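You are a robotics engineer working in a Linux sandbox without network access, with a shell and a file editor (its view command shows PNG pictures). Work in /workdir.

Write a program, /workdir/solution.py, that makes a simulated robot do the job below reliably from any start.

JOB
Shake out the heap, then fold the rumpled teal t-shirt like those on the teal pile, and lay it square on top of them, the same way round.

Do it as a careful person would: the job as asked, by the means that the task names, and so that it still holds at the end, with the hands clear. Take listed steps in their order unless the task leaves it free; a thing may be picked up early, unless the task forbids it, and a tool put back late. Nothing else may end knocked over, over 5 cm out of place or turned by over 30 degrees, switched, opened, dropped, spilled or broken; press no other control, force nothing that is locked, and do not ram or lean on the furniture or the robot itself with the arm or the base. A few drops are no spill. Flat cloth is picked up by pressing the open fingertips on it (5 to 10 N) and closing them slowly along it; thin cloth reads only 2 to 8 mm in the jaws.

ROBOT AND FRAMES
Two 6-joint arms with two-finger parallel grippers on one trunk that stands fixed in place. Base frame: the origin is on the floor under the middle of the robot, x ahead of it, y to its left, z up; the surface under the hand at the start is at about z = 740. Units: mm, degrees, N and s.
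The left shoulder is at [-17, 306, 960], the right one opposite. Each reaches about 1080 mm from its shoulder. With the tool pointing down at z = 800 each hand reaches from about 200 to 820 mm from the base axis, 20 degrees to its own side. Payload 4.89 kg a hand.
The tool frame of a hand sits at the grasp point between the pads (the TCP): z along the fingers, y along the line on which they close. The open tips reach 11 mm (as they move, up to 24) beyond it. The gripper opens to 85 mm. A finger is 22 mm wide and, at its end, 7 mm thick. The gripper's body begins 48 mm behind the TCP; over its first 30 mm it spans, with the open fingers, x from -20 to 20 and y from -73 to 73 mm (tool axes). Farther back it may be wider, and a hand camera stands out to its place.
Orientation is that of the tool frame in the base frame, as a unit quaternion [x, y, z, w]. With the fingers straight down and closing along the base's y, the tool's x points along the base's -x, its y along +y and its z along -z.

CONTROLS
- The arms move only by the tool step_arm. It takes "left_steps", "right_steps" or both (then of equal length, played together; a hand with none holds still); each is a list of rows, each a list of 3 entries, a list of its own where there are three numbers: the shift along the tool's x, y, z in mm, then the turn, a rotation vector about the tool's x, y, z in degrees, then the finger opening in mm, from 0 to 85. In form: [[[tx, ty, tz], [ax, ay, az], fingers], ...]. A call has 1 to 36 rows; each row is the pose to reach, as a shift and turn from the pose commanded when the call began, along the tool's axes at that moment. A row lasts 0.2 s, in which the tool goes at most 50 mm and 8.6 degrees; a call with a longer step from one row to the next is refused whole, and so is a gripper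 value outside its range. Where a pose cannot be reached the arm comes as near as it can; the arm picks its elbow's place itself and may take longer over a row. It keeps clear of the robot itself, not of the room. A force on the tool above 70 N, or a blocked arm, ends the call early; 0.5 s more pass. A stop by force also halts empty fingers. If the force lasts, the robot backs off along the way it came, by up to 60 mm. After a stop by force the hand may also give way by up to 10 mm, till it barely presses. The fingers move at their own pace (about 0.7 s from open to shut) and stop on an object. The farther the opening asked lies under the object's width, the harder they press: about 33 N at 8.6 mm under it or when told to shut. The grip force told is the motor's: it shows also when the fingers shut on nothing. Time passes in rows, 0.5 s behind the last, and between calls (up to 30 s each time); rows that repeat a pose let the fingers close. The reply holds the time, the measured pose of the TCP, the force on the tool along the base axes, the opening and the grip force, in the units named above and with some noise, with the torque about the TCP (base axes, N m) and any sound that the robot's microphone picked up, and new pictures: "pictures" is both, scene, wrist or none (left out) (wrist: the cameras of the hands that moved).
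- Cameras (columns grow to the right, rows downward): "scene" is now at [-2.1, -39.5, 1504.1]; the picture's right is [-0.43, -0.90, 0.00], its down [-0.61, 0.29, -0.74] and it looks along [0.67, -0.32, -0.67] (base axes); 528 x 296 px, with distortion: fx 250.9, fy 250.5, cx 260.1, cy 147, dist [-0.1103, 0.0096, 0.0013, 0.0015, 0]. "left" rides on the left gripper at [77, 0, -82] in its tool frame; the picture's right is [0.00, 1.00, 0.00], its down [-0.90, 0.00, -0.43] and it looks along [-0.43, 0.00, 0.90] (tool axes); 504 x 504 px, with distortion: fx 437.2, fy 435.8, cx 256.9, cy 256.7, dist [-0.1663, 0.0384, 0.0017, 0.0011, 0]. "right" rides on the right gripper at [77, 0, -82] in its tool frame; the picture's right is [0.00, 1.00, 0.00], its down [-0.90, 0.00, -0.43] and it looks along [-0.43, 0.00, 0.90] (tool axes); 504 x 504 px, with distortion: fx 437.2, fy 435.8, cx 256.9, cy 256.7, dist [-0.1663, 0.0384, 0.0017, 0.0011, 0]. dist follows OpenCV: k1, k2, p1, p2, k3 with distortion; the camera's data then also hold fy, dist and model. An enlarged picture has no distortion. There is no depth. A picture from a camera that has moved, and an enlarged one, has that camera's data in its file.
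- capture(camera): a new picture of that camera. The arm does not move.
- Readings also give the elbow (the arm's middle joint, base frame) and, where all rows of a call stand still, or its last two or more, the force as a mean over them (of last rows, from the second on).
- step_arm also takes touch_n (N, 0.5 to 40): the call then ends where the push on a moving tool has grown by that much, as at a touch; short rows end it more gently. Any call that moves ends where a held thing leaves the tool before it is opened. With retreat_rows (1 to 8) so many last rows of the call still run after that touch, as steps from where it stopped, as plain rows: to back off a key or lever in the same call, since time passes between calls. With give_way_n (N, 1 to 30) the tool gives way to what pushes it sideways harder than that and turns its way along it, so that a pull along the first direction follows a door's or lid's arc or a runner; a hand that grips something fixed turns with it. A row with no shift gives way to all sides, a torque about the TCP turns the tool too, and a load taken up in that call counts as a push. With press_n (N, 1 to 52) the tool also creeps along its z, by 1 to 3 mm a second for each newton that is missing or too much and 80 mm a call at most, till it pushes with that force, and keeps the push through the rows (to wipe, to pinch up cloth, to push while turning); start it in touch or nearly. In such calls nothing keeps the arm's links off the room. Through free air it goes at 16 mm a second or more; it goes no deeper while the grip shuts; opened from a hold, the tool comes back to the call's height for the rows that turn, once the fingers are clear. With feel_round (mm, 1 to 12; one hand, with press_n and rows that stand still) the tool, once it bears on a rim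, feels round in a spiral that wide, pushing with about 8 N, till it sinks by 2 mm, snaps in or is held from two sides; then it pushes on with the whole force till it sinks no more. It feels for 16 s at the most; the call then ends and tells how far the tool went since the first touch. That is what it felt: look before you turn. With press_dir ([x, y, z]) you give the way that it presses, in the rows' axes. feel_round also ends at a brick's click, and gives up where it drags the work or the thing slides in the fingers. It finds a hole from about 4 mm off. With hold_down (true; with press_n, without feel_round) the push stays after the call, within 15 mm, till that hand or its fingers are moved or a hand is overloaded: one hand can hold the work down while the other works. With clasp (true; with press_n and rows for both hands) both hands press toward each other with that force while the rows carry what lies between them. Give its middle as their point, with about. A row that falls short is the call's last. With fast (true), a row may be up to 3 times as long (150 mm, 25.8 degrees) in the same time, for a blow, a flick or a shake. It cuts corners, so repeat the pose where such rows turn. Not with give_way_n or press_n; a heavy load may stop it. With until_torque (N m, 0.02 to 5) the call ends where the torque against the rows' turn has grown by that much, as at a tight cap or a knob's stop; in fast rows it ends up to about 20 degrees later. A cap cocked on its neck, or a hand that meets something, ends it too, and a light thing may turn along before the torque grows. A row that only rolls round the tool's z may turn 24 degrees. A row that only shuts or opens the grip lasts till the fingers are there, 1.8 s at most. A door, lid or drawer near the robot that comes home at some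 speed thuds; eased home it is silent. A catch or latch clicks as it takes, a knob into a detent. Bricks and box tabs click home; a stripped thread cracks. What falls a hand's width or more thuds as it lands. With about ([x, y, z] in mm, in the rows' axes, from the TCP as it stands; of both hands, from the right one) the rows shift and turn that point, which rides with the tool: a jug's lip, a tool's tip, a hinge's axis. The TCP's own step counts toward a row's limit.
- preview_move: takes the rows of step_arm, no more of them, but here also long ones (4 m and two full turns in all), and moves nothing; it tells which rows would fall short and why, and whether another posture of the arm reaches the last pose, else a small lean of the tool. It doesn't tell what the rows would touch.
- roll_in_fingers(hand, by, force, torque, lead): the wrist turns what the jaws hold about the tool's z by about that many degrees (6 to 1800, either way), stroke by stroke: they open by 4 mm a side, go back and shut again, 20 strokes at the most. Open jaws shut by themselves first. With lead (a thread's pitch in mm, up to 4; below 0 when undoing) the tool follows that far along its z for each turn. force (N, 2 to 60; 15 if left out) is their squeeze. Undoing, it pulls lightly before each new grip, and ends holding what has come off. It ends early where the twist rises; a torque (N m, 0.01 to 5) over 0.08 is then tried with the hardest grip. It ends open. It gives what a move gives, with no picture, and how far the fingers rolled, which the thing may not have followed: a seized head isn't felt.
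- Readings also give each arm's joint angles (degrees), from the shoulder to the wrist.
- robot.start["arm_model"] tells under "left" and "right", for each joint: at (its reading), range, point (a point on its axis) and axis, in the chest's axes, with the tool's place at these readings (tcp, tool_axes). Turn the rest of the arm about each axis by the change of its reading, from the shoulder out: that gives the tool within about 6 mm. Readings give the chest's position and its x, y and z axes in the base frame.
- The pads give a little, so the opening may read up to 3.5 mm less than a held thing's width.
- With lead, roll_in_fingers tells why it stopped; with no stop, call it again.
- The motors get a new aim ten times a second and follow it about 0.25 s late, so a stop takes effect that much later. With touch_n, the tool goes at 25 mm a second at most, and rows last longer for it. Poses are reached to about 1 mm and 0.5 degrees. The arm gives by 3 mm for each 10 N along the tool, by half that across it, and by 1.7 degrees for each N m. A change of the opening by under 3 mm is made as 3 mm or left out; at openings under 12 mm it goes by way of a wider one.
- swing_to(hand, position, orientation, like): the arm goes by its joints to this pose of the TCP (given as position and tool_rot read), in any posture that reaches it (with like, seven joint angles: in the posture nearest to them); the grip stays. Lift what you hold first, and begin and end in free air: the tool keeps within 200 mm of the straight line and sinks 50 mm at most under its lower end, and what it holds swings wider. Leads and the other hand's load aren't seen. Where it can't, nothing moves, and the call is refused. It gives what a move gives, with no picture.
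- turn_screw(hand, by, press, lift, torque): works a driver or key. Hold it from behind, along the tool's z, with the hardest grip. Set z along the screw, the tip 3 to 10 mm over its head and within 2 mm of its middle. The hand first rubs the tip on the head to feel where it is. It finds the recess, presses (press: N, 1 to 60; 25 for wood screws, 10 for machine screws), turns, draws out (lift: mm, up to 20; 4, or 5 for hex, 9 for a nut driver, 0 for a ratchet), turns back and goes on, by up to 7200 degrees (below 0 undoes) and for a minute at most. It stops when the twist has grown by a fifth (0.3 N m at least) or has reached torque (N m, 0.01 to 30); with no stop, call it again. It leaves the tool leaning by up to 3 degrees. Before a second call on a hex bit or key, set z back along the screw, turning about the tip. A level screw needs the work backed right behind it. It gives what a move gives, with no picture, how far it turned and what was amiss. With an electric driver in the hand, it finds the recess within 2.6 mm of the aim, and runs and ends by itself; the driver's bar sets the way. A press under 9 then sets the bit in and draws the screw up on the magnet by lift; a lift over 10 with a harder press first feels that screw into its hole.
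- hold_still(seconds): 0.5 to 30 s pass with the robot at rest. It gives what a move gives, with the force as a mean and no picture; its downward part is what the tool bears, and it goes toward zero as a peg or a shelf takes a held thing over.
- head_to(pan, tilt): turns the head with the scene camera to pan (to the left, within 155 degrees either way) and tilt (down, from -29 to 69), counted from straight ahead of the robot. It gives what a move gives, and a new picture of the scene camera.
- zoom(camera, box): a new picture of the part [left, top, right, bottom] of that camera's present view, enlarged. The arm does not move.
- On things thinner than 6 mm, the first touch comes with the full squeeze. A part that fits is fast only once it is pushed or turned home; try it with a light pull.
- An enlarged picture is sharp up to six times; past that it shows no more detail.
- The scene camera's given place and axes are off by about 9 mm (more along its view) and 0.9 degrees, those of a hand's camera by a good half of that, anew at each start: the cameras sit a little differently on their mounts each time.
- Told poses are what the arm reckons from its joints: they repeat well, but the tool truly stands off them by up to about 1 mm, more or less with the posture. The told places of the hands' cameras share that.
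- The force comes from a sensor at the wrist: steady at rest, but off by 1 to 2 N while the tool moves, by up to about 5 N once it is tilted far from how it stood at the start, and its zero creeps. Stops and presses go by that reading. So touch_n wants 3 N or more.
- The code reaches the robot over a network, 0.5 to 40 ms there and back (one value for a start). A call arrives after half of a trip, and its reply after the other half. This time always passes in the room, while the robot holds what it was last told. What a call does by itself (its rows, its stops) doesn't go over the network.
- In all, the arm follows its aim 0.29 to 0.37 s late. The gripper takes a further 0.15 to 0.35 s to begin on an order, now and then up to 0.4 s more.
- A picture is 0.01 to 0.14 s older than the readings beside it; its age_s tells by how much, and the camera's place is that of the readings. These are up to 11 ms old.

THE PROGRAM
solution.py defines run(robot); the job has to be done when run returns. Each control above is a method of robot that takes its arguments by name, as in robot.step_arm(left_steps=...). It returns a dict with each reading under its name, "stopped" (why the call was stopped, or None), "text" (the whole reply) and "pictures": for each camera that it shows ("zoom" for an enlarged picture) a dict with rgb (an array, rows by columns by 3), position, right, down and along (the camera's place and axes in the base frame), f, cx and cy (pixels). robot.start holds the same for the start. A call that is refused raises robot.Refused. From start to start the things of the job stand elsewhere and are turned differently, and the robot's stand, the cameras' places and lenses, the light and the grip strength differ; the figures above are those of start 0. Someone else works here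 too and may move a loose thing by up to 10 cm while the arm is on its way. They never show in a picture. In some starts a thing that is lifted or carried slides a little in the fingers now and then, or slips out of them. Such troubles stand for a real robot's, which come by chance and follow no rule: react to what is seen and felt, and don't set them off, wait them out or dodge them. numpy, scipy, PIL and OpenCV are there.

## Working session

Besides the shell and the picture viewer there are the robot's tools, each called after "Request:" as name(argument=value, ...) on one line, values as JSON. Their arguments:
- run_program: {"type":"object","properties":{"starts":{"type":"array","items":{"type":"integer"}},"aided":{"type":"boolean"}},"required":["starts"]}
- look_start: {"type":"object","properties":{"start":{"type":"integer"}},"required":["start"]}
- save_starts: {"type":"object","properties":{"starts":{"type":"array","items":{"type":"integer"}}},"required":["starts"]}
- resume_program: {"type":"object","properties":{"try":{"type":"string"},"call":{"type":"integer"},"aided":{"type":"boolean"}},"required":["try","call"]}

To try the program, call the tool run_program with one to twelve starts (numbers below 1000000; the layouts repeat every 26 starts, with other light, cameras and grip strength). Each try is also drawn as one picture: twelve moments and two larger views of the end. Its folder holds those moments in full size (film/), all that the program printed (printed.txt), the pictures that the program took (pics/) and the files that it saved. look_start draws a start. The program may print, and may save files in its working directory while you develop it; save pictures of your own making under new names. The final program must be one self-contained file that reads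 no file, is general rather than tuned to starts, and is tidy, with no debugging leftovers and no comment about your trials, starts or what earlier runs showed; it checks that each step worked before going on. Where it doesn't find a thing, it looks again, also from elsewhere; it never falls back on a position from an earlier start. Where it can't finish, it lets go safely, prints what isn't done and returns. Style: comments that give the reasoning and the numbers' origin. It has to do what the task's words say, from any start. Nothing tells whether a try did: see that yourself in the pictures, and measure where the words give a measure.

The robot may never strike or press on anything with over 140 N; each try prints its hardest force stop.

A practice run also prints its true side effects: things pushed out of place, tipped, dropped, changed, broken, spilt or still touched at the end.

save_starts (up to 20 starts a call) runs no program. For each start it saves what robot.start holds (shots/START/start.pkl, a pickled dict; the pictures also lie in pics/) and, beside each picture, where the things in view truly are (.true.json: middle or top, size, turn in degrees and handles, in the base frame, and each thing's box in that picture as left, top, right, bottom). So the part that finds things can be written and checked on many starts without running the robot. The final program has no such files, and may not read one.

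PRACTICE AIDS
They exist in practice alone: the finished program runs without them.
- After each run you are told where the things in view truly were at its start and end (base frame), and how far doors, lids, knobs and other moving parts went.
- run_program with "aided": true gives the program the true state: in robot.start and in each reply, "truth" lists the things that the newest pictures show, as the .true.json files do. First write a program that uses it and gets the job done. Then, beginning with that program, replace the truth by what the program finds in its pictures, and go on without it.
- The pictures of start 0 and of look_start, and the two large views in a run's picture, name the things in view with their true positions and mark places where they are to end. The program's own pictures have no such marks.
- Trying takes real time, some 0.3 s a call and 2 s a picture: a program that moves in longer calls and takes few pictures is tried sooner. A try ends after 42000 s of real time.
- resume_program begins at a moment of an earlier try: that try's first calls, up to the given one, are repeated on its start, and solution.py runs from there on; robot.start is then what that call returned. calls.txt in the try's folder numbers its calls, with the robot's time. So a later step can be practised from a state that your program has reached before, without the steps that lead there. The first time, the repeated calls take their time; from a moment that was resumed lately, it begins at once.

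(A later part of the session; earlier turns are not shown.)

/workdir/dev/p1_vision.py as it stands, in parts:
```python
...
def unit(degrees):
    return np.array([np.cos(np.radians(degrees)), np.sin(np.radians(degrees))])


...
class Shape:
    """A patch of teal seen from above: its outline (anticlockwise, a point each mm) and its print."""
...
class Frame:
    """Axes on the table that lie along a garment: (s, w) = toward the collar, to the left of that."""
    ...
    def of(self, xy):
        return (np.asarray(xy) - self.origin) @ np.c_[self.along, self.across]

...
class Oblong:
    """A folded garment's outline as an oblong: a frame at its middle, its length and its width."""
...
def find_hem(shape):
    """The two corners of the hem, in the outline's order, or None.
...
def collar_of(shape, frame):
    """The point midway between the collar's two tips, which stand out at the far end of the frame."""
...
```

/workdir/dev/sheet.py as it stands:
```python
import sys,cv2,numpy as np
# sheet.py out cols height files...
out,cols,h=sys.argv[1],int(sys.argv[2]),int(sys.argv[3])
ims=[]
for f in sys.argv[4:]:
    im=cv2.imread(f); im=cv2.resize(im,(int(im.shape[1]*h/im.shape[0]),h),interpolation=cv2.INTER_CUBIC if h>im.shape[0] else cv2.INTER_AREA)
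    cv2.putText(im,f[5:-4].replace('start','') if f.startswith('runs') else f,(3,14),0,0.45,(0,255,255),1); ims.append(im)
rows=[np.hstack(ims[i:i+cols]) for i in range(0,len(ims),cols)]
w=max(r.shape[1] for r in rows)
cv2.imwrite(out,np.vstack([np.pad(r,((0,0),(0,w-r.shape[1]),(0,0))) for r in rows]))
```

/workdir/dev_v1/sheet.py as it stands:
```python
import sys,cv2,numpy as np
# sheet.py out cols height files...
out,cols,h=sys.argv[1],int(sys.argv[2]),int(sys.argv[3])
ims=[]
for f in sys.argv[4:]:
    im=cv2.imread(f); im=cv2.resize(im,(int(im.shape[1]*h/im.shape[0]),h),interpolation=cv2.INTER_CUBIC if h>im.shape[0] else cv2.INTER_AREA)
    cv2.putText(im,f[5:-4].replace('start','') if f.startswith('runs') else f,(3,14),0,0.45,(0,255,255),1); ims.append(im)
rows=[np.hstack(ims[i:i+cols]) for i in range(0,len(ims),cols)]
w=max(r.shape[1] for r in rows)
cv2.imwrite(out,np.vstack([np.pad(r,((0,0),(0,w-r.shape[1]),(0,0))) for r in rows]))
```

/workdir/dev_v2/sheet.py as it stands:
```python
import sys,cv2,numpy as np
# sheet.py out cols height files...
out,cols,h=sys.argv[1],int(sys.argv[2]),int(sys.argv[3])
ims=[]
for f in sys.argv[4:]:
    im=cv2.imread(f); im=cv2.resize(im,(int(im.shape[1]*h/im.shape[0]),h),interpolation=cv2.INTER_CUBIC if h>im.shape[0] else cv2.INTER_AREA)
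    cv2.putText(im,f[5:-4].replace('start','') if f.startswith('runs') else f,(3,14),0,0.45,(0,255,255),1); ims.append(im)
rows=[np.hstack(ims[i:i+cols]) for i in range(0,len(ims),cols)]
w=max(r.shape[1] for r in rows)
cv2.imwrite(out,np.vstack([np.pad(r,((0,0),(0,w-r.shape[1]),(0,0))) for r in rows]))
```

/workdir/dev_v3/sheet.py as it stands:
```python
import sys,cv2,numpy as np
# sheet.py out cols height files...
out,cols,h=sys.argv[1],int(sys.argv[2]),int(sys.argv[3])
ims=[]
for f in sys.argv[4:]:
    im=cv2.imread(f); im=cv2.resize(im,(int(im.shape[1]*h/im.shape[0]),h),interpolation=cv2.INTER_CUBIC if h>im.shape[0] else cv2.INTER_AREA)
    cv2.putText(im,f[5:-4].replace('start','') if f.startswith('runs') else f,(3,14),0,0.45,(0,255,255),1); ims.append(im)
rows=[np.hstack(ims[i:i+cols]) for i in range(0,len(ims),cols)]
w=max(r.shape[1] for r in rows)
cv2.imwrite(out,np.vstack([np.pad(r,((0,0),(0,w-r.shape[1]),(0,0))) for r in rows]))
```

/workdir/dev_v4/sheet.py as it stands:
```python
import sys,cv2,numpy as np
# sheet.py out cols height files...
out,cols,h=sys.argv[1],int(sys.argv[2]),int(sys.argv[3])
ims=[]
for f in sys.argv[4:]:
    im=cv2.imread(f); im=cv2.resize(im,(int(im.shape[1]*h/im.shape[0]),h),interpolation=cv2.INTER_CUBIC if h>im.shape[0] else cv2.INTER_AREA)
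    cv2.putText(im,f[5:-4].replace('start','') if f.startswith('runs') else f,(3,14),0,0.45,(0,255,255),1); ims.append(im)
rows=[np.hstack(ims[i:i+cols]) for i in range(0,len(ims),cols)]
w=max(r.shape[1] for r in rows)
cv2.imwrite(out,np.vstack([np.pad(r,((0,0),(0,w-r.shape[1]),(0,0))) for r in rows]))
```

View /workdir/view/a.png

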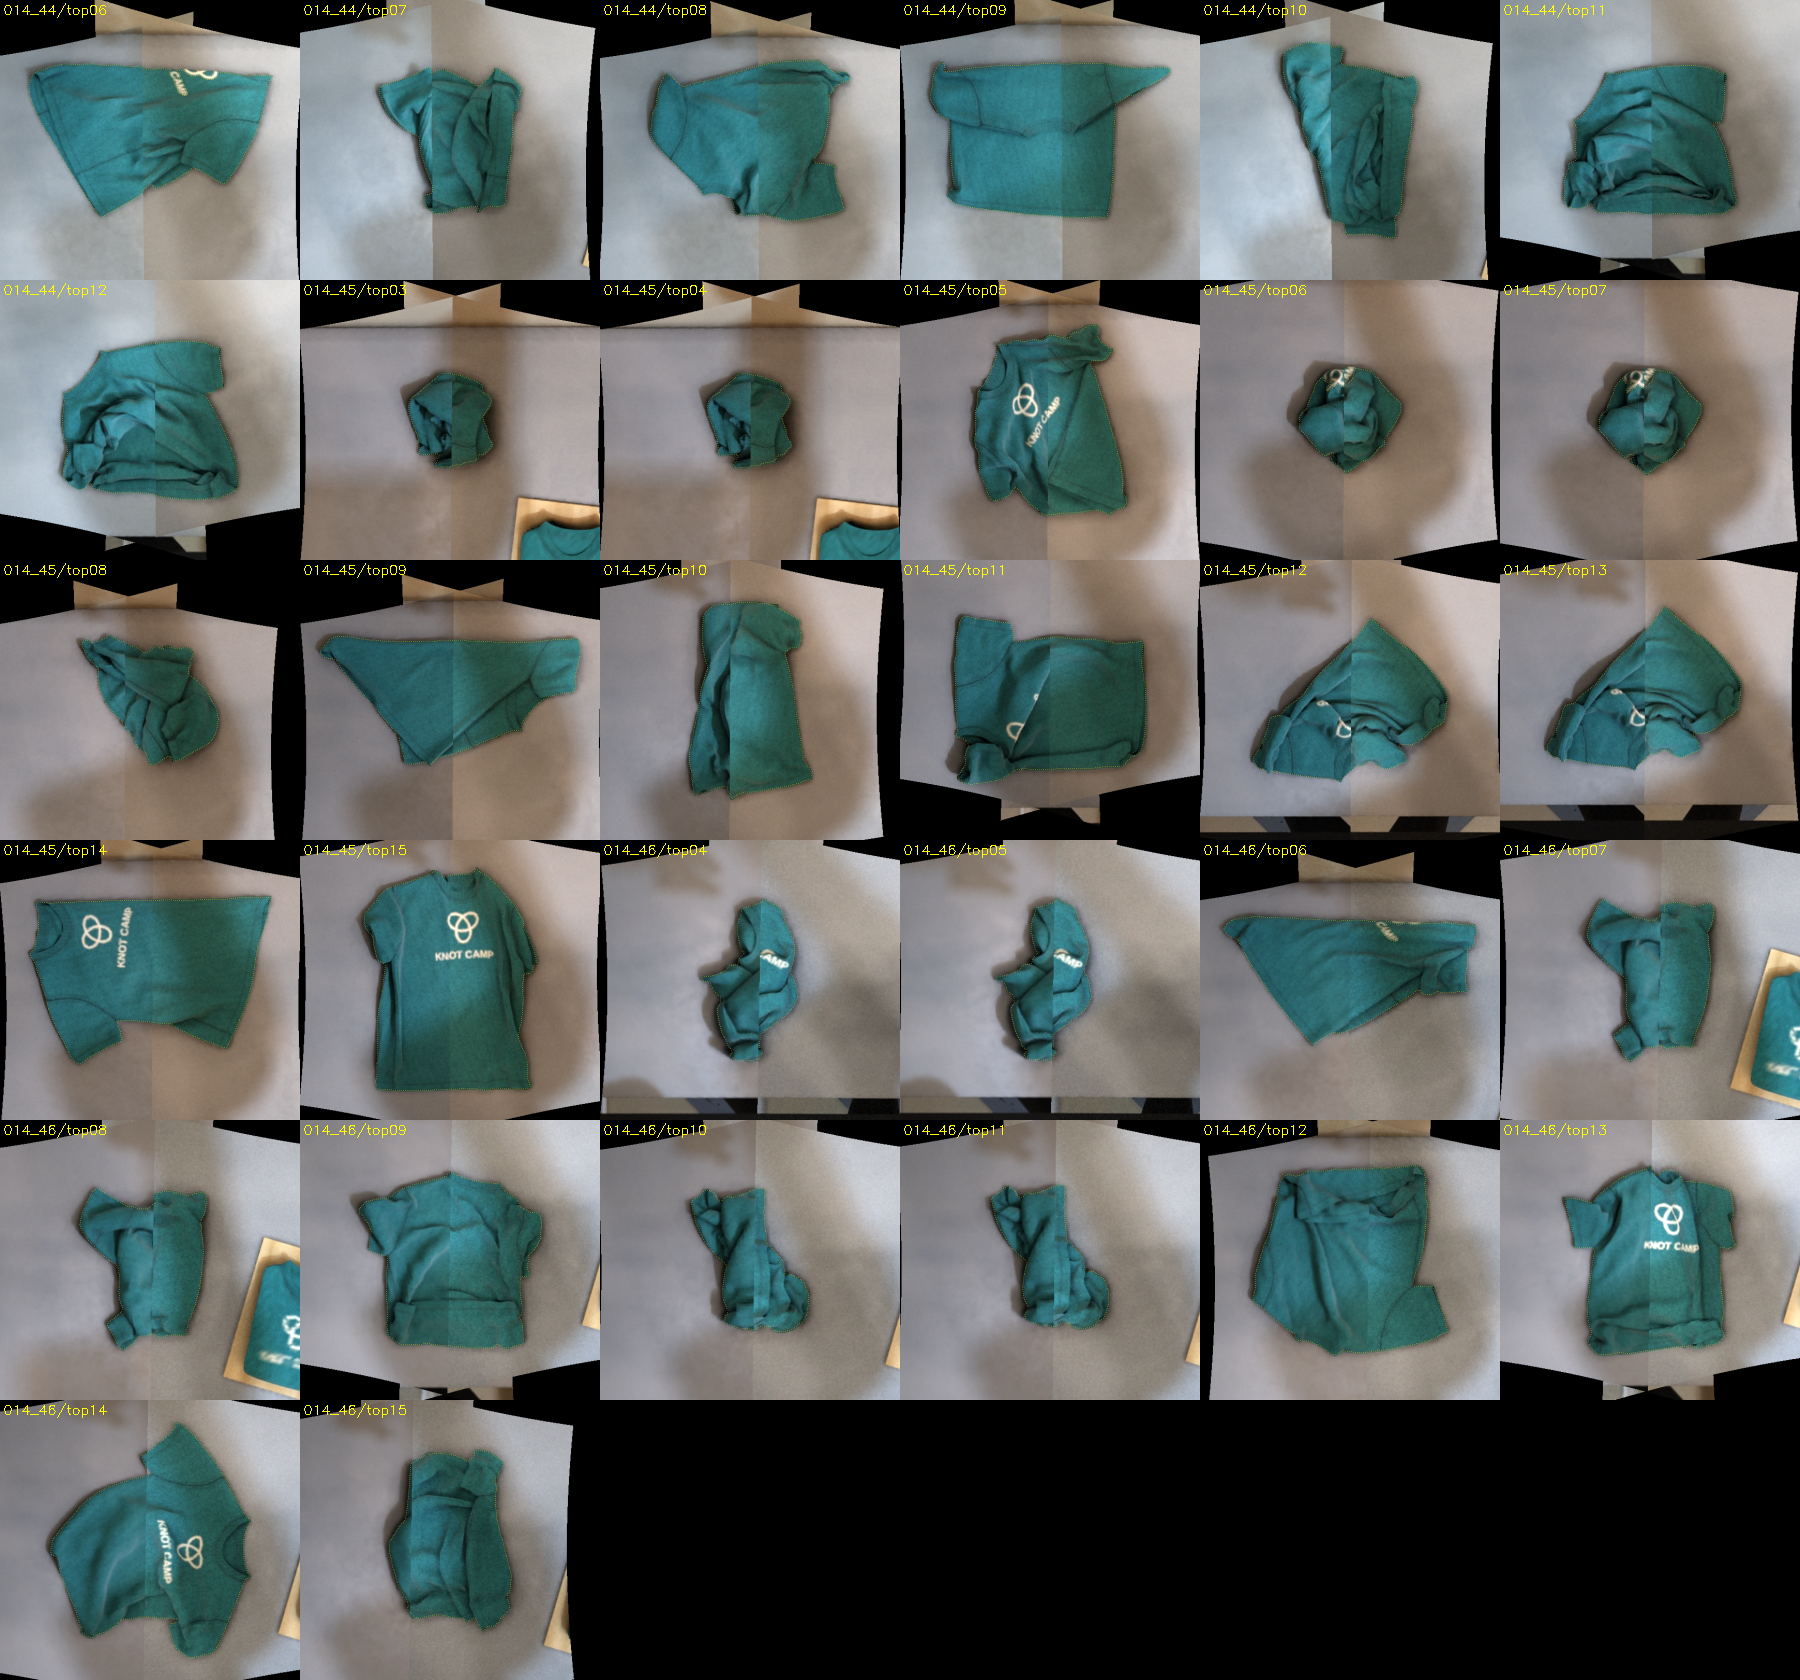

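View /workdir/view/b.png

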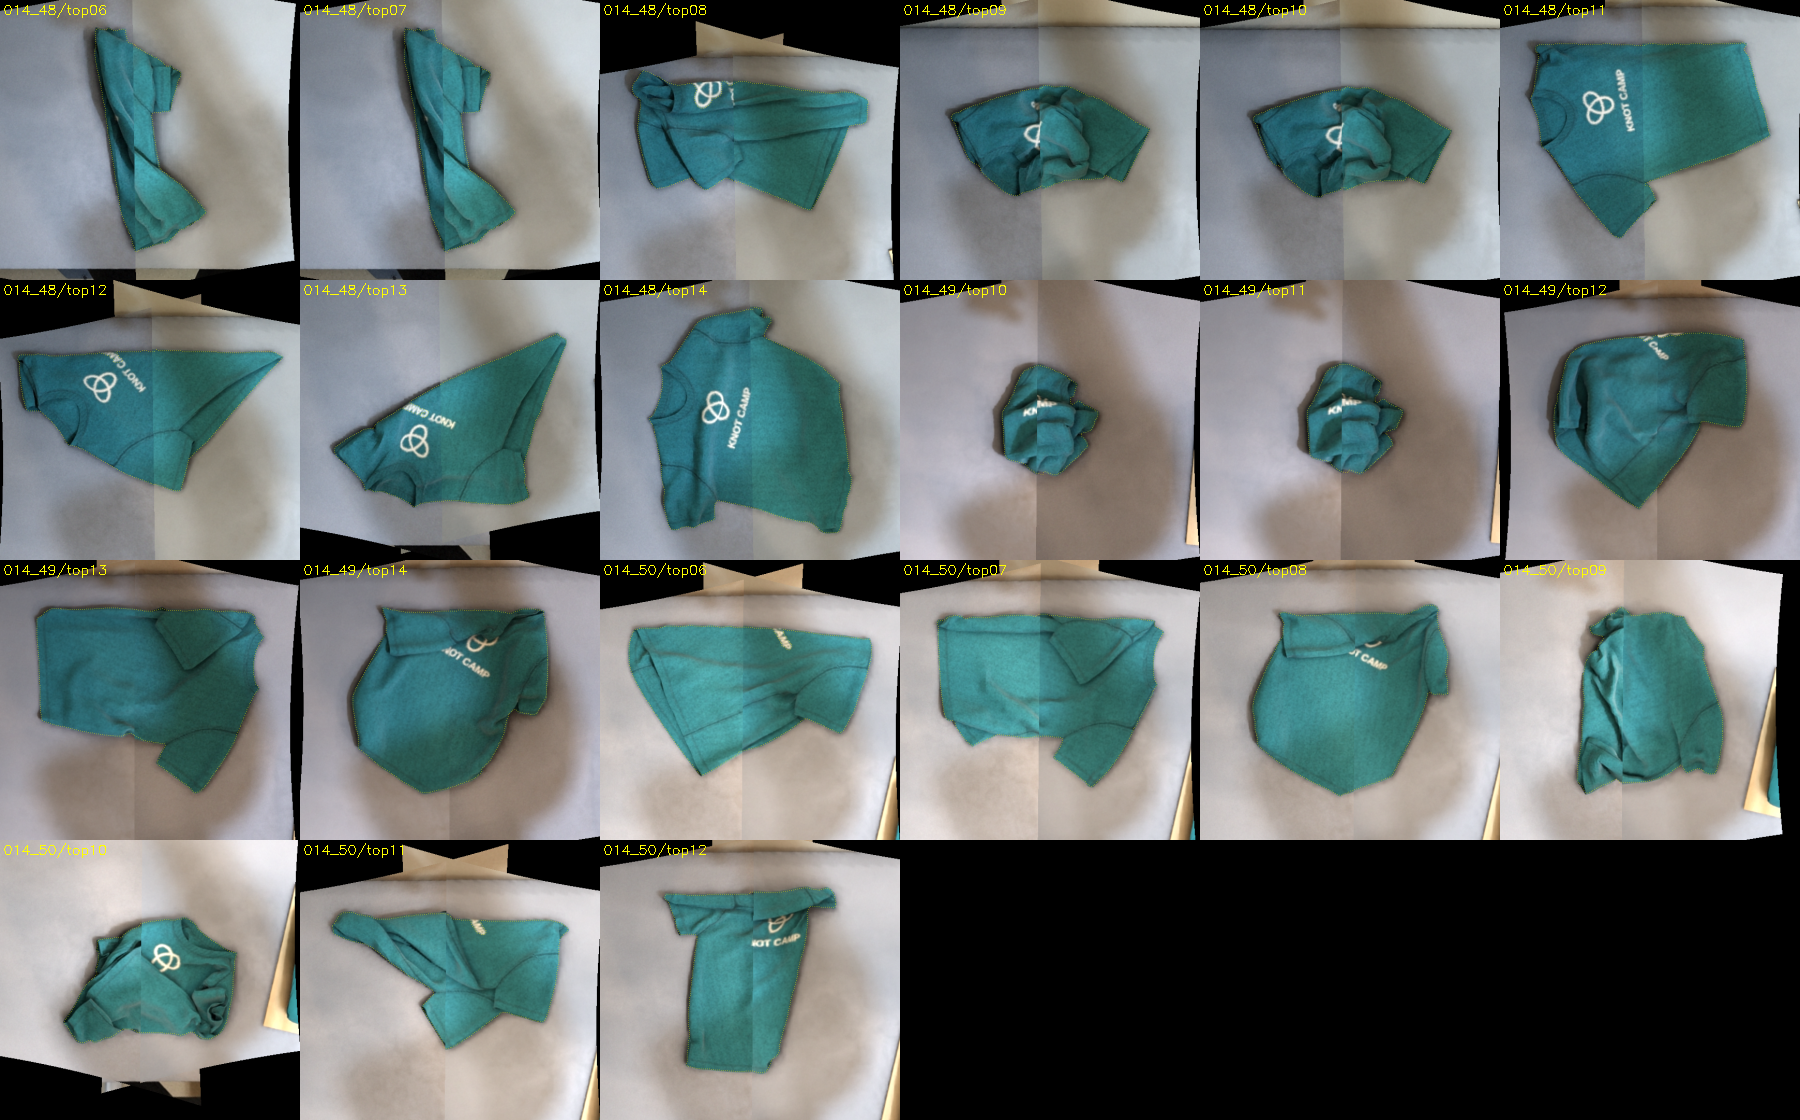

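```bash
cd /workdir; cat > dev/judge.py <<'E'
import sys,re,json,ast,glob,pickle,numpy as np,cv2
exec(open('/workdir/dev/p1_vision.py').read())
np.set_printoptions(precision=0,suppress=True,linewidth=200)
def load(q):
    x=pickle.load(open(q,'rb')); return Shape(*x[:3],np.zeros(len(x[0]),bool))
for d in sys.argv[1:]:
    k=int(d.rstrip('/').split('start')[1]); L=open(d+'/printed.txt').read().split('\n')
    T=json.load(open(f'/workdir/shots/{k%26}/pics/000_scene.true.json'))['things'][1]
    f=Frame(T['centre'][:2],unit(T['yaw']+90))
    tr=[ast.literal_eval(l.split('truth',1)[1].strip()) for i,l in enumerate(L) if l.startswith('    truth')]
    if not tr: continue
    t=tr[-1]; c=f.of(np.array(t['corners'])[:,:2]); 
    if np.abs(c).max()>250: print(k,'not on pile'); continue
    g=lambda a,b:c[np.argmax(a*c[:,0]+b*c[:,1])]
    FL,FR,NL,NR=g(1,1),g(1,-1),g(-1,1),g(-1,-1)
    sh=[load(q) for q in sorted(glob.glob(d+'/shape*.pkl'))]; o=sh[-1].outline; p=f.of(o)
    prof=[np.ptp(p[np.abs(p[:,0]-s)<3,1]) for s in (-90,-45,0,45,75)]
    r=cv2.minAreaRect(o.astype(np.float32))[1]
    so=[x for x in sh if x.middle[1]>-100][-1]; ob=Oblong(so,np.array([1.,0])); q=ob.frame.of(so.outline)
    sp=[np.ptp(q[np.abs(q[:,0]-s)<3,1]) for s in (-195,-110,-10,60,120,170)]
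    sn=[ob.frame.of(x['neck'][:2])[1] for x in tr if x['centre'][1]>-100][-1]
    print('%2d'%k,'FL',FL,'FR',FR,'NL',NL,'NR',NR,'w %.0f/%.0f'%(FL[1]-FR[1],NL[1]-NR[1]),'neck',f.of(t['neck'][:2]),'top %d'%t['top_z'],'| strip',np.array(sp),'neck %.0f collar %.0f print %.0f'%(sn,ob.frame.of(collar_of(so,ob.frame))[1],ob.frame.of(so.print)[:,1].mean()),'| stack',np.array(prof),np.array(sorted(r)),'%.2f'%(cv2.contourArea(o.astype(np.float32))/np.prod(r)))
E
python3 dev/judge.py runs/013_* runs/014_* | grep -v 'not on'
cat > dev/hems.py <<'E'
import sys,glob,pickle
exec(open('/workdir/dev/p1_vision.py').read())
for d in sys.argv[1:]:
    out=[]
    for f in sorted(glob.glob(d+'/shape*.pkl')):
        x=pickle.load(open(f,'rb')); sh=Shape(*x[:3],np.zeros(len(x[0]),bool)); h=find_hem(sh)
        if h:
            a,b=h; count=len(sh.outline); chord=b['place']-a['place']; width=np.linalg.norm(chord); between=(b['index']-a['index'])%count
            p=Frame(a['place'],chord).of(np.roll(sh.outline,-a['index'],axis=0)); sides=p[-130],p[(between+130)%count]-[width,0]
            out.append('%s:w%.0f b%.0f s%.0f,%.0f a%.0f'%(f[-6:-4],width,np.abs(p[:between,1]).max(),sides[0][0],sides[1][0],sh.area/1000))
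    print(d[5:],' | '.join(out))
E
python3 dev/hems.py runs/013_* runs/014_*
```

```text
 0 FL [84. 98.] FR [  93. -117.] NL [-103.   91.] NR [-109.  -91.] w 215/182 neck [103. -22.] top 820 | strip [194. 195. 196. 194. 198. 196.] neck -14 collar -13 print -4 | stack [184. 194. 208. 220. 221.] [225. 233.] 0.84
10 FL [81. 96.] FR [  88. -106.] NL [-109.   76.] NR [-110.  -76.] w 202/152 neck [ 99. -10.] top 831 | strip [186. 177. 171. 171. 178. 183.] neck -8 collar -5 print 3 | stack [157. 166. 176. 192. 197.] [197. 224.] 0.84
11 FL [ 70. 111.] FR [  93. -104.] NL [-106.   91.] NR [-114.  -81.] w 216/171 neck [108.  -8.] top 822 | strip [194. 190. 186. 180. 185. 184.] neck -4 collar -5 print -5 | stack [187. 188. 201. 207. 207.] [211. 227.] 0.88
13 FL [88. 95.] FR [104. -99.] NL [-110.   82.] NR [-109.  -98.] w 194/180 neck [108. -11.] top 822 | strip [182. 181. 180. 180. 189. 189.] neck -3 collar -3 print -3 | stack [181. 187. 197. 202. 204.] [205. 238.] 0.89
14 FL [98. 85.] FR [  91. -114.] NL [-102.   91.] NR [-113.  -91.] w 199/182 neck [104. -12.] top 822 | strip [191. 191. 188. 184. 185. 187.] neck -4 collar -5 print -1 | stack [176. 186. 195. 206. 203.] [209. 231.] 0.87
15 FL [101.  93.] FR [ 106. -100.] NL [-102.   83.] NR [-111.  -82.] w 193/166 neck [106. -14.] top 824 | strip [197. 190. 183. 181. 186. 188.] neck -7 collar -5 print -6 | stack [175. 178. 188. 199. 203.] [203. 232.] 0.87
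 2 FL [98. 83.] FR [  98. -102.] NL [-108.   88.] NR [-111.  -88.] w 184/176 neck [107. -12.] top 823 | strip [182. 182. 181. 185. 191. 194.] neck -9 collar -9 print 2 | stack [178. 186. 193. 194. 191.] [203. 232.] 0.88
 3 FL [86. 99.] FR [104. -87.] NL [-103.   84.] NR [-106.  -85.] w 185/169 neck [108.   3.] top 825 | strip [171. 167. 171. 175. 186. 191.] neck -5 collar -6 print -3 | stack [166. 170. 180. 188. 190.] [190. 238.] 0.88
 6 FL [92. 84.] FR [  93. -100.] NL [-111.   87.] NR [-114.  -93.] w 184/180 neck [ 99. -15.] top 821 | strip [188. 180. 178. 180. 189. 192.] neck -14 collar -12 print -1 | stack [182. 186. 195. 199. 198.] [201. 226.] 0.90
 8 FL [102.  99.] FR [  85. -135.] NL [-98.  91.] NR [-85. -88.] w 234/179 neck [108.   1.] top 820 | strip [206. 197. 187. 184. 189. 188.] neck -11 collar -8 print 6 | stack [174. 185. 205. 223. 231.] [233. 242.] 0.78
 9 FL [ 84. 103.] FR [ 97. -90.] NL [-108.   92.] NR [-109.  -92.] w 193/184 neck [103.   2.] top 826 | strip [201. 197. 190. 187. 192. 191.] neck -3 collar -3 print -3 | stack [186. 193. 204. 208. 208.] [211. 231.] 0.87
30 FL [101.  82.] FR [100. -87.] NL [-102.   76.] NR [-111.  -77.] w 169/153 neck [104.   2.] top 820 | strip [171. 170. 166. 162. 167. 170.] neck 5 collar 3 print 3 | stack [159. 171. 178. 187. 187.] [187. 228.] 0.88
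33 FL [103.  89.] FR [101. -80.] NL [-101.   73.] NR [-105.  -80.] w 169/153 neck [107.  13.] top 829 | strip [170. 167. 163. 157. 160. 163.] neck 10 collar 9 print 10 | stack [157. 165. 174. 183. 179.] [184. 228.] 0.87
38 FL [ 82. 105.] FR [100. -95.] NL [-106.   83.] NR [-104.  -80.] w 201/163 neck [104.  -7.] top 822 | strip [188. 181. 177. 176. 181. 181.] neck -3 collar -5 print -5 | stack [173. 181. 190. 199. 200.] [200. 226.] 0.88
42 FL [98. 82.] FR [ 98. -85.] NL [-96.  84.] NR [-104.  -89.] w 167/173 neck [104.   3.] top 827 | strip [189. 182. 175. 168. 169. 167.] neck 5 collar 5 print 4 | stack [166. 166. 170. 173. 171.] [176. 226.] 0.90
43 FL [91. 77.] FR [  87. -112.] NL [-96.  86.] NR [-112.  -91.] w 190/177 neck [ 99. -20.] top 832 | strip [194. 186. 181. 178. 182. 183.] neck -6 collar -5 print 2 | stack [177. 179. 185. 192. 199.] [199. 224.] 0.88
013_start0 02:w314 b8 s-7,1 a107 | 03:w312 b6 s-7,-1 a134 | 04:w253 b4 s-0,2 a107
013_start1 02:w308 b8 s-1,1 a102 | 03:w259 b4 s-37,13 a128
013_start10 02:w310 b8 s-6,4 a104 | 03:w301 b2 s-4,5 a130
013_start11 02:w312 b8 s-5,4 a106 | 03:w314 b7 s1,1 a137
013_start13 02:w317 b9 s-3,-0 a103 | 03:w292 b6 s-10,19 a136
013_start14 02:w315 b9 s-4,1 a103 | 03:w276 b4 s-8,33 a137
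013_start15 02:w315 b8 s-5,2 a106 | 03:w284 b3 s-7,29 a137
013_start2 02:w315 b9 s1,0 a103 | 03:w298 b6 s2,15 a129
013_start3 02:w315 b10 s-1,4 a104 | 03:w263 b4 s-13,40 a128
013_start6 02:w316 b10 s-4,-2 a105 | 03:w304 b10 s-4,-2 a129
013_start8 02:w310 b8 s-5,3 a103 | 03:w301 b3 s-8,4 a135
013_start9 02:w317 b8 s-1,3 a108 | 03:w301 b5 s-9,7 a135 | 04:w253 b5 s4,4 a109
014_start30 02:w318 b10 s-2,-0 a104 | 03:w295 b7 s-16,9 a138
014_start31 02:w311 b9 s-0,2 a102 | 03:w272 b4 s-5,33 a128 | 06:w311 b39 s51,-4 a91 | 08:w320 b16 s31,29 a74 | 11:w304 b4 s-6,6 a111
014_start33 02:w313 b9 s-5,-0 a104 | 03:w299 b8 s-19,1 a136
014_start38 02:w315 b9 s-3,1 a104 | 03:w300 b6 s-12,7 a137 | 04:w263 b31 s9,5 a104
014_start42 02:w313 b9 s-2,4 a102 | 03:w299 b3 s-8,11 a135
014_start43 02:w313 b8 s-4,3 a103 | 03:w301 b3 s-8,2 a129
014_start44 02:w309 b8 s-8,3 a105 | 03:w307 b4 s-10,3 a136 | 06:w305 b28 s40,-4 a90 | 09:w309 b16 s-12,-2 a97 | 10:w312 b10 s17,7 a64 | 11:w325 b21 s18,-28 a79 | 12:w307 b24 s-28,-32 a84
014_start45 09:w310 b21 s-35,29 a76 | 10:w304 b32 s-17,44 a68 | 11:w310 b18 s45,-19 a95 | 14:w302 b14 s10,-40 a109 | 15:w296 b6 s3,-16 a115
014_start46 02:w314 b8 s-2,1 a104 | 06:w280 b8 s56,32 a74 | 07:w275 b17 s-43,-44 a50 | 08:w275 b17 s-43,-44 a50 | 09:w263 b18 s-8,-10 a88 | 12:w256 b6 s-2,45 a105 | 13:w279 b16 s-30,35 a89 | 14:w349 b29 s7,50 a107 | 15:w311 b46 s2,8 a61
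014_start48 02:w316 b8 s-3,2 a104 | 03:w289 b3 s-13,15 a132 | 12:w332 b22 s-47,8 a84 | 13:w312 b23 s-37,-60 a81
014_start49 02:w312 b9 s-4,1 a103 | 03:w283 b8 s-16,15 a130 | 14:w309 b8 s-10,31 a101
014_start50 02:w313 b9 s-1,-0 a103 | 03:w305 b5 s-1,4 a129 | 08:w304 b10 s-11,37 a101 | 09:w319 b25 s-28,-26 a77
```

```bash
cd /workdir; f=""; for k in 30 33 38 42 43; do f="$f $(ls runs/014_start$k/side*.png)"; done; python3 dev/sheet.py view/a.png 3 330 $f; ls runs/014_start30/ runs/014_start30/film runs/014_start30/pics | head -80
```

```text
runs/014_start30/:
calls.txt
film
film.png
pics
printed.txt
shape01.pkl
shape02.pkl
shape03.pkl
shape04.pkl
shape05.pkl
shape08.pkl
side06.png
side07.png
side09.png
solution.py
top01.png
top02.png
top03.png
top04.png
top05.png
top08.png

runs/014_start30/film:
00_0s.png
01_12s.png
02_23s.png
03_38s.png
04_50s.png
05_67s.png
06_87s.png
07_100s.png
08_117s.png
09_133s.png
10_150s.png
11_159s.png

runs/014_start30/pics:
000_left.json
000_left.png
000_right.json
000_right.png
000_scene.json
000_scene.png
001_left.json
001_left.png
001_right.json
001_right.png
003_scene.json
003_scene.png
004_zoom.json
004_zoom.png
005_right.json
005_right.png
006_right.json
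006_right.png
007_right.json
007_right.png
010_left.json
010_left.png
014_scene.json
014_scene.png
015_zoom.json
015_zoom.png
016_left.json
016_left.png
016_right.json
016_right.png
017_left.json
017_left.png
017_right.json
017_right.png
029_left.json
029_left.png
029_right.json
029_right.png
031_left.json
031_left.png
031_right.json
031_right.png
```

View /workdir/view/a.png

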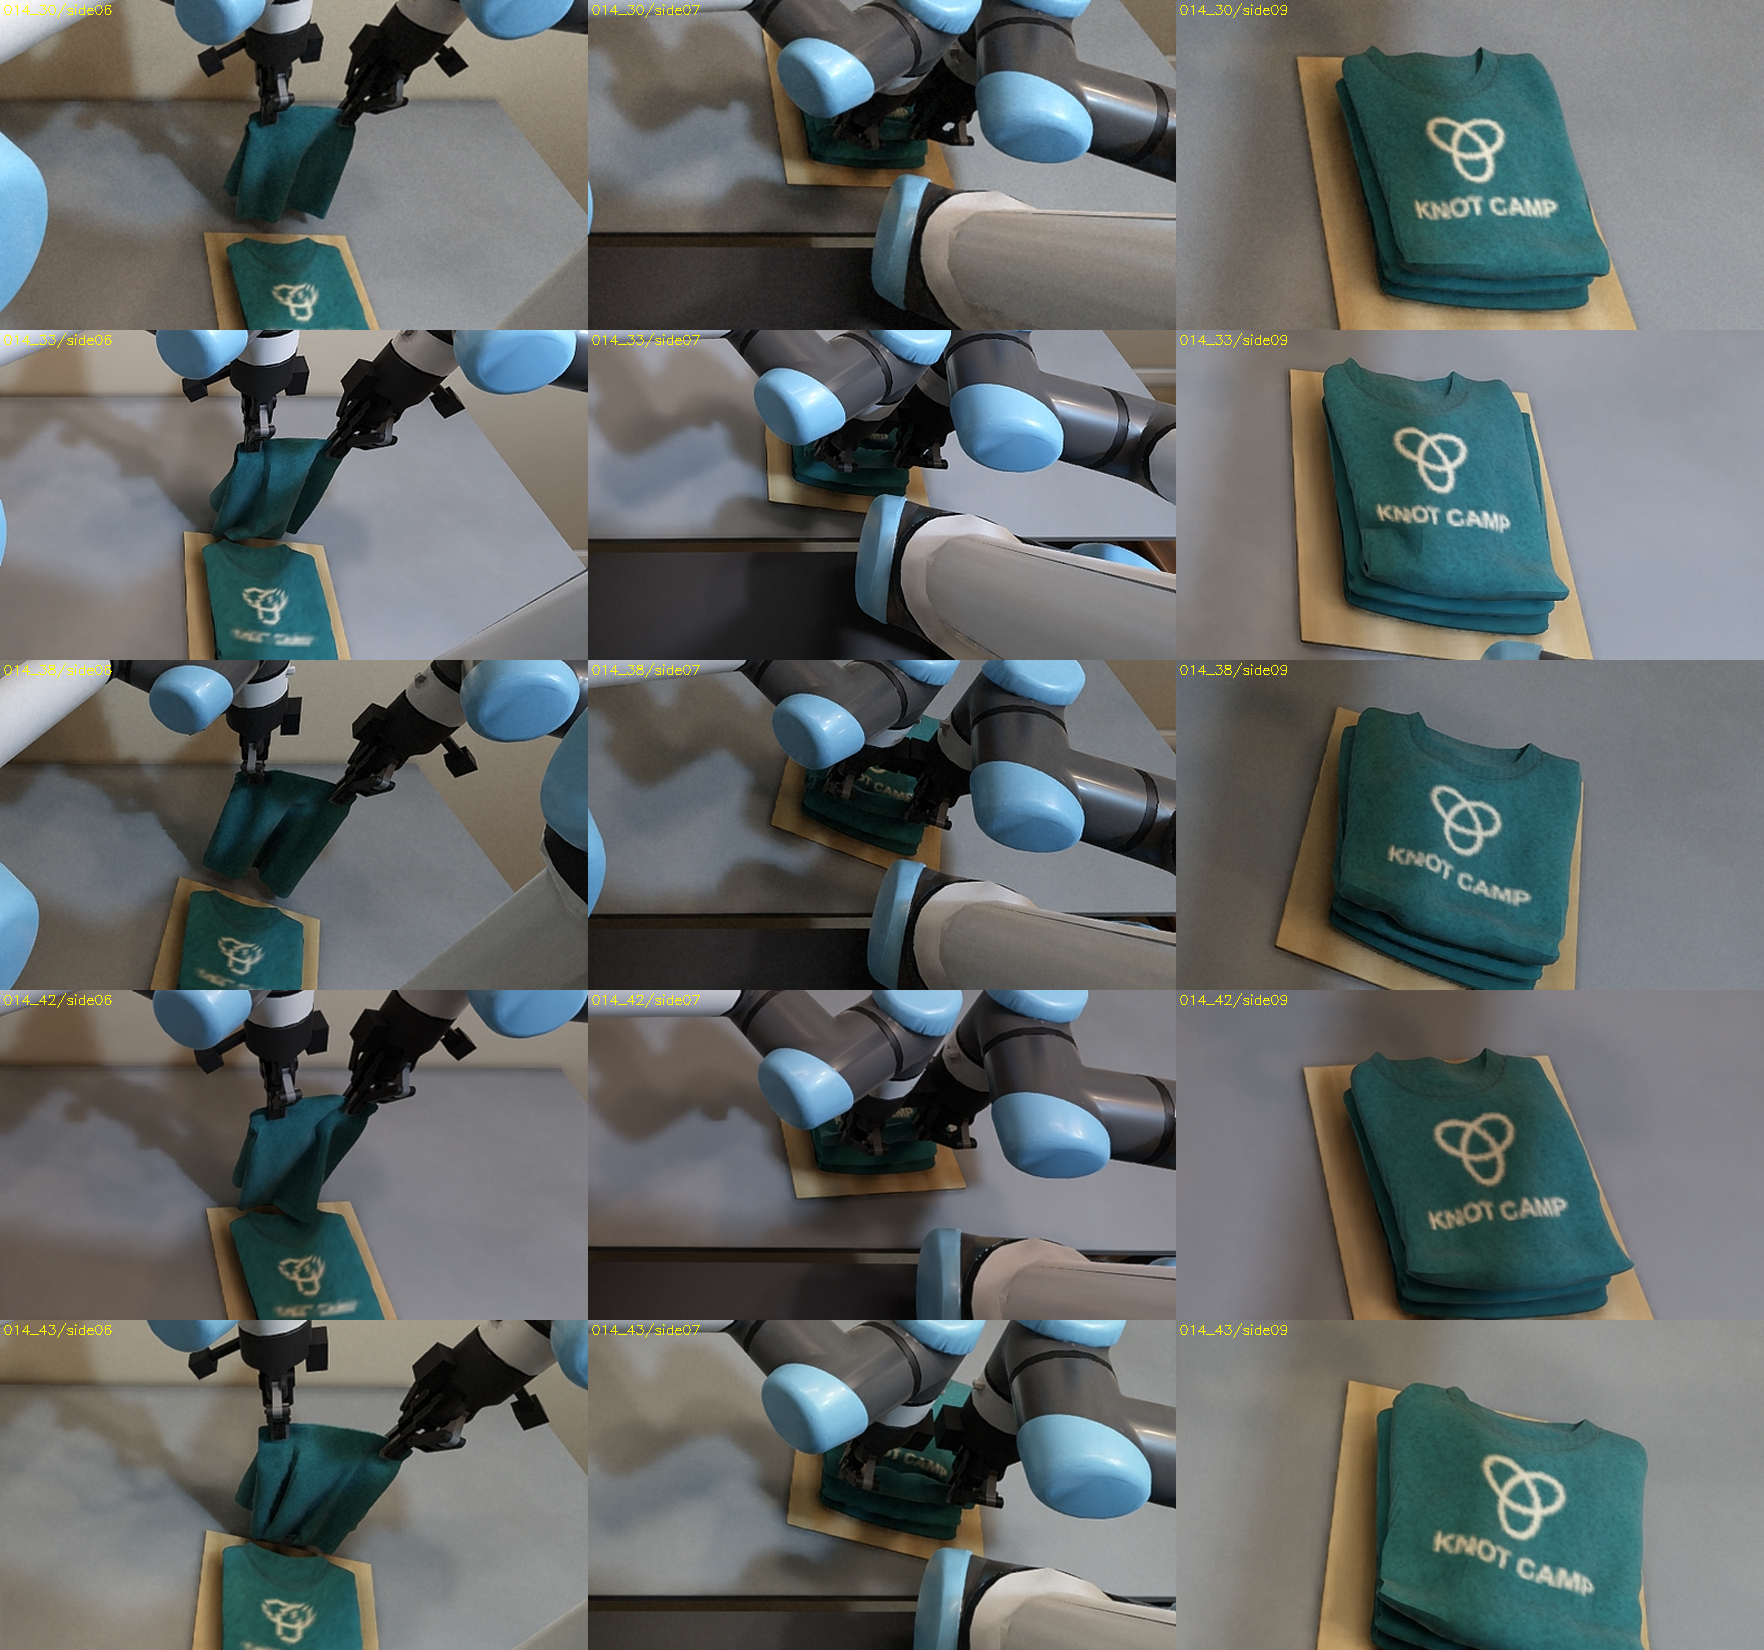

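```bash
cd /workdir; grep -h 'piles' runs/013_start*/printed.txt | head; for k in 0 2 3 6 8 9 10 11 13 14 15; do echo -n "$k: "; grep -E '^pile|^\[laid\]' runs/013_start$k/printed.txt | cut -c1-110 | tr '\n' ' '; echo; done; grep -n "def put_on_pile" -A48 dev_v3/p3_job.py | cut -c1-200; ls runs/013_start0/pics | tail -5
```

```text
0: pile 184 x 230 mm at (397, -275), turned 4.4, taper 30, overhang 5, fill 0.93 775.1 print [-24.3   4.6] [-67.7 [laid] real 3628 t 138 L z828.8 F3.4 o6.1 g18 R z828.3 F-2.0 o6.1 g20 
2: pile 181 x 229 mm at (409, -311), turned 6.4, taper 31, overhang 5, fill 0.93 779.1 print [-24.5   3.2] [-67.3 [laid] real 3661 t 143 L z832.2 F0.1 o7.0 g23 R z832.5 F0.5 o6.6 g17 
3: pile 184 x 231 mm at (423, -346), turned 2.5, taper 31, overhang 5, fill 0.93 774.4 print [-24.    3.6] [-67.5 [laid] real 3690 t 141 L z829.5 F0.0 o7.2 g14 R z829.8 F0.6 o6.3 g10 
6: pile 181 x 227 mm at (415, -274), turned 22.2, taper 27, overhang 5, fill 0.94 779.9 print [-25.7   3. ] [-70. [laid] real 3361 t 132 L z833.1 F0.6 o7.3 g27 R z833.7 F0.2 o6.3 g21 
8: pile 183 x 228 mm at (398, -367), turned -15.7, taper 38, overhang 7, fill 0.93 780.6 print [-25.4   4.8] [-68 [laid] real 3455 t 140 L z831.3 F-1.7 o4.9 g26 R z836.1 F1.3 o3.5 g14 
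9: pile 182 x 228 mm at (409, -304), turned -8.4, taper 35, overhang 9, fill 0.93 782.7 print [-24.9   3.1] [-67. [laid] real 3632 t 144 L z835.8 F0.3 o6.5 g31 R z836.9 F-1.1 o7.2 g11 
10: pile 178 x 226 mm at (426, -285), turned 5.8, taper 32, overhang 6, fill 0.93 781.5 print [-23.9   2.2] [-67.7 [laid] real 3862 t 146 L z834.3 F1.1 o6.5 g28 R z836.0 F-0.6 o6.5 g29 
11: pile 181 x 228 mm at (432, -294), turned 5.4, taper 30, overhang 5, fill 0.93 778.7 print [-23.8   2.9] [-67.2 [laid] real 3726 t 151 L z832.1 F0.5 o4.3 g24 R z833.0 F0.2 o6.5 g10 
13: pile 182 x 231 mm at (453, -245), turned 1.9, taper 30, overhang 5, fill 0.92 776.1 print [-23.3   3.6] [-67.1 [laid] real 3340 t 134 L z829.2 F-0.1 o5.3 g40 R z828.6 F0.6 o6.1 g32 
14: pile 184 x 229 mm at (393, -301), turned 6.5, taper 37, overhang 6, fill 0.92 777.9 print [-24.2   3.7] [-68.1 [laid] real 3670 t 146 L z829.5 F-1.2 o7.2 g22 R z831.6 F2.6 o6.4 g14 
15: pile 185 x 231 mm at (398, -291), turned 2.9, taper 36, overhang 6, fill 0.92 776.7 print [-24.2   4.5] [-68.2 [laid] real 3823 t 140 L z832.8 F6.5 o5.2 g6 R z830.2 F-4.7 o5.6 g15 
354:    def put_on_pile(self, strip):
355-        arms, pile = self.arms, self.pile
356-        spread, jaw, tilt = V.get('spread', 66), V.get('pjaw', 56), V.get('tilt', 0)
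357-        frame = strip.frame
358-        upper = pile.length - 1
359-        poses = {hand: Pose([*frame.at(strip.length / 2 - upper, SIDE[hand] * spread), self.table + 11 * np.sin(np.radians(tilt))], bearing(frame.along) - 90 * SIDE[hand],
360-                            -SIDE[hand] * tilt * frame.across) for hand in HANDS}
361-        self.take(strip.shape, poses, 8, jaw, 1.8, V.get('pfirm', True))
362-        start = dict(arms.pose)
363-        spread = self.span() / 2 + V.get('pwiden', 0)
364-        hang = upper - jaw / 2
365-        turn, far = bearing(pile.frame.along), pile.length / 2
366-        toe = tilt + V.get('toe', 0)
367-
368-        def at(s, h, lean=toe):
369-            return {hand: reaching(hand, Pose([*pile.frame.at(s, SIDE[hand] * spread), self.pile_top + h], turn - 90 * SIDE[hand], -SIDE[hand] * lean * pile.frame.across)) for hand in HANDS}
370-
371-        def lift(s, h):
372-            return {hand: start[hand].but(xy=start[hand].tip[:2] + s * frame.along + SIDE[hand] * V.get('pwiden', 0) * frame.across, z=self.table + h,
373-                                          lean=-SIDE[hand] * toe * frame.across) for hand in HANDS}
374-        k = V.get('plift', 0.7)
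375-        end = far - hang + V.get('pend', 0)
376-        path = V.get('ppath', ((1.3, 0.8), (1.05, 0.7), (0.75, 0.58), (0.45, 0.38), (0.15, 0.19)))
377-        down = [at(end + a * hang, b * hang) for a, b in path] + [at(end, V.get('ph', 30), tilt)]
378-        if V.get('quick'):
379-            self.follow([lift(k * hang, hang), at(far + 80, hang - 15)] + down, stride=V['quick'], fast=True)
380-        else:
381-            self.follow([lift(k * hang, hang), lift(k * hang, hang + 20), at(far + 80, hang - 15)])
382-            debug_scene(self)
383-            self.follow(down, stride=30)
384-        state(self, 'laid')
385-        self.sweep_off(-pile.frame.along, V.get('psweep', 25), 30)
386-        self.see_stack()
387-        if V.get('tidy'):
388-            s, w, z, lean = V['tidy']
389-            at = lambda s, w, z: {hand: Pose([*pile.frame.at(s, SIDE[hand] * w), self.pile_top + z], turn - 90 * SIDE[hand], -SIDE[hand] * lean * pile.frame.across, V.get('tjaw', 30)) for hand in 
390-            stages = [at(s, 140, 150), at(s, 140, z), at(s, 115, z), at(s, w, z), at(s, w, z), at(s, 130, z), at(s, 140, 150)]
391-            arms.move({hand: [stage[hand] for stage in stages] for hand in HANDS})
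392-            self.see_stack()
393-
394-    def see_stack(self):
395-        arms, pile = self.arms, self.pile
396-        turn = bearing(pile.frame.along)
397-        view = Pose([*(pile.frame.origin + 38 * pile.frame.across), self.pile_top + 330], turn + 90, -16 * pile.frame.across, PINCH_JAW)
398-        arms.move({'left': Pose([450, 50, 1000], -60, jaw=PINCH_JAW), 'right': view}, look=True)
399-        found = shapes([self.hand_camera('right')], around(pile.frame.origin, 220), self.pile_top + 22)
400-        debug_view(self, found[0], pile.frame.origin, ['right'], self.pile_top + 22)
401-        stack = Oblong(found[0], pile.frame.along)
402-        p = pile.frame.of(found[0].outline)
069_left.png
069_right.json
069_right.png
072_zoom.json
072_zoom.png
```

```bash
cd /workdir; f=""; for k in 0 2 3 6 8 9 10 11 13 14 15; do f="$f $(ls runs/013_start$k/side*.png | tail -1)"; done; python3 dev/sheet.py view/a.png 3 300 $f
```

```text
(no output)
```

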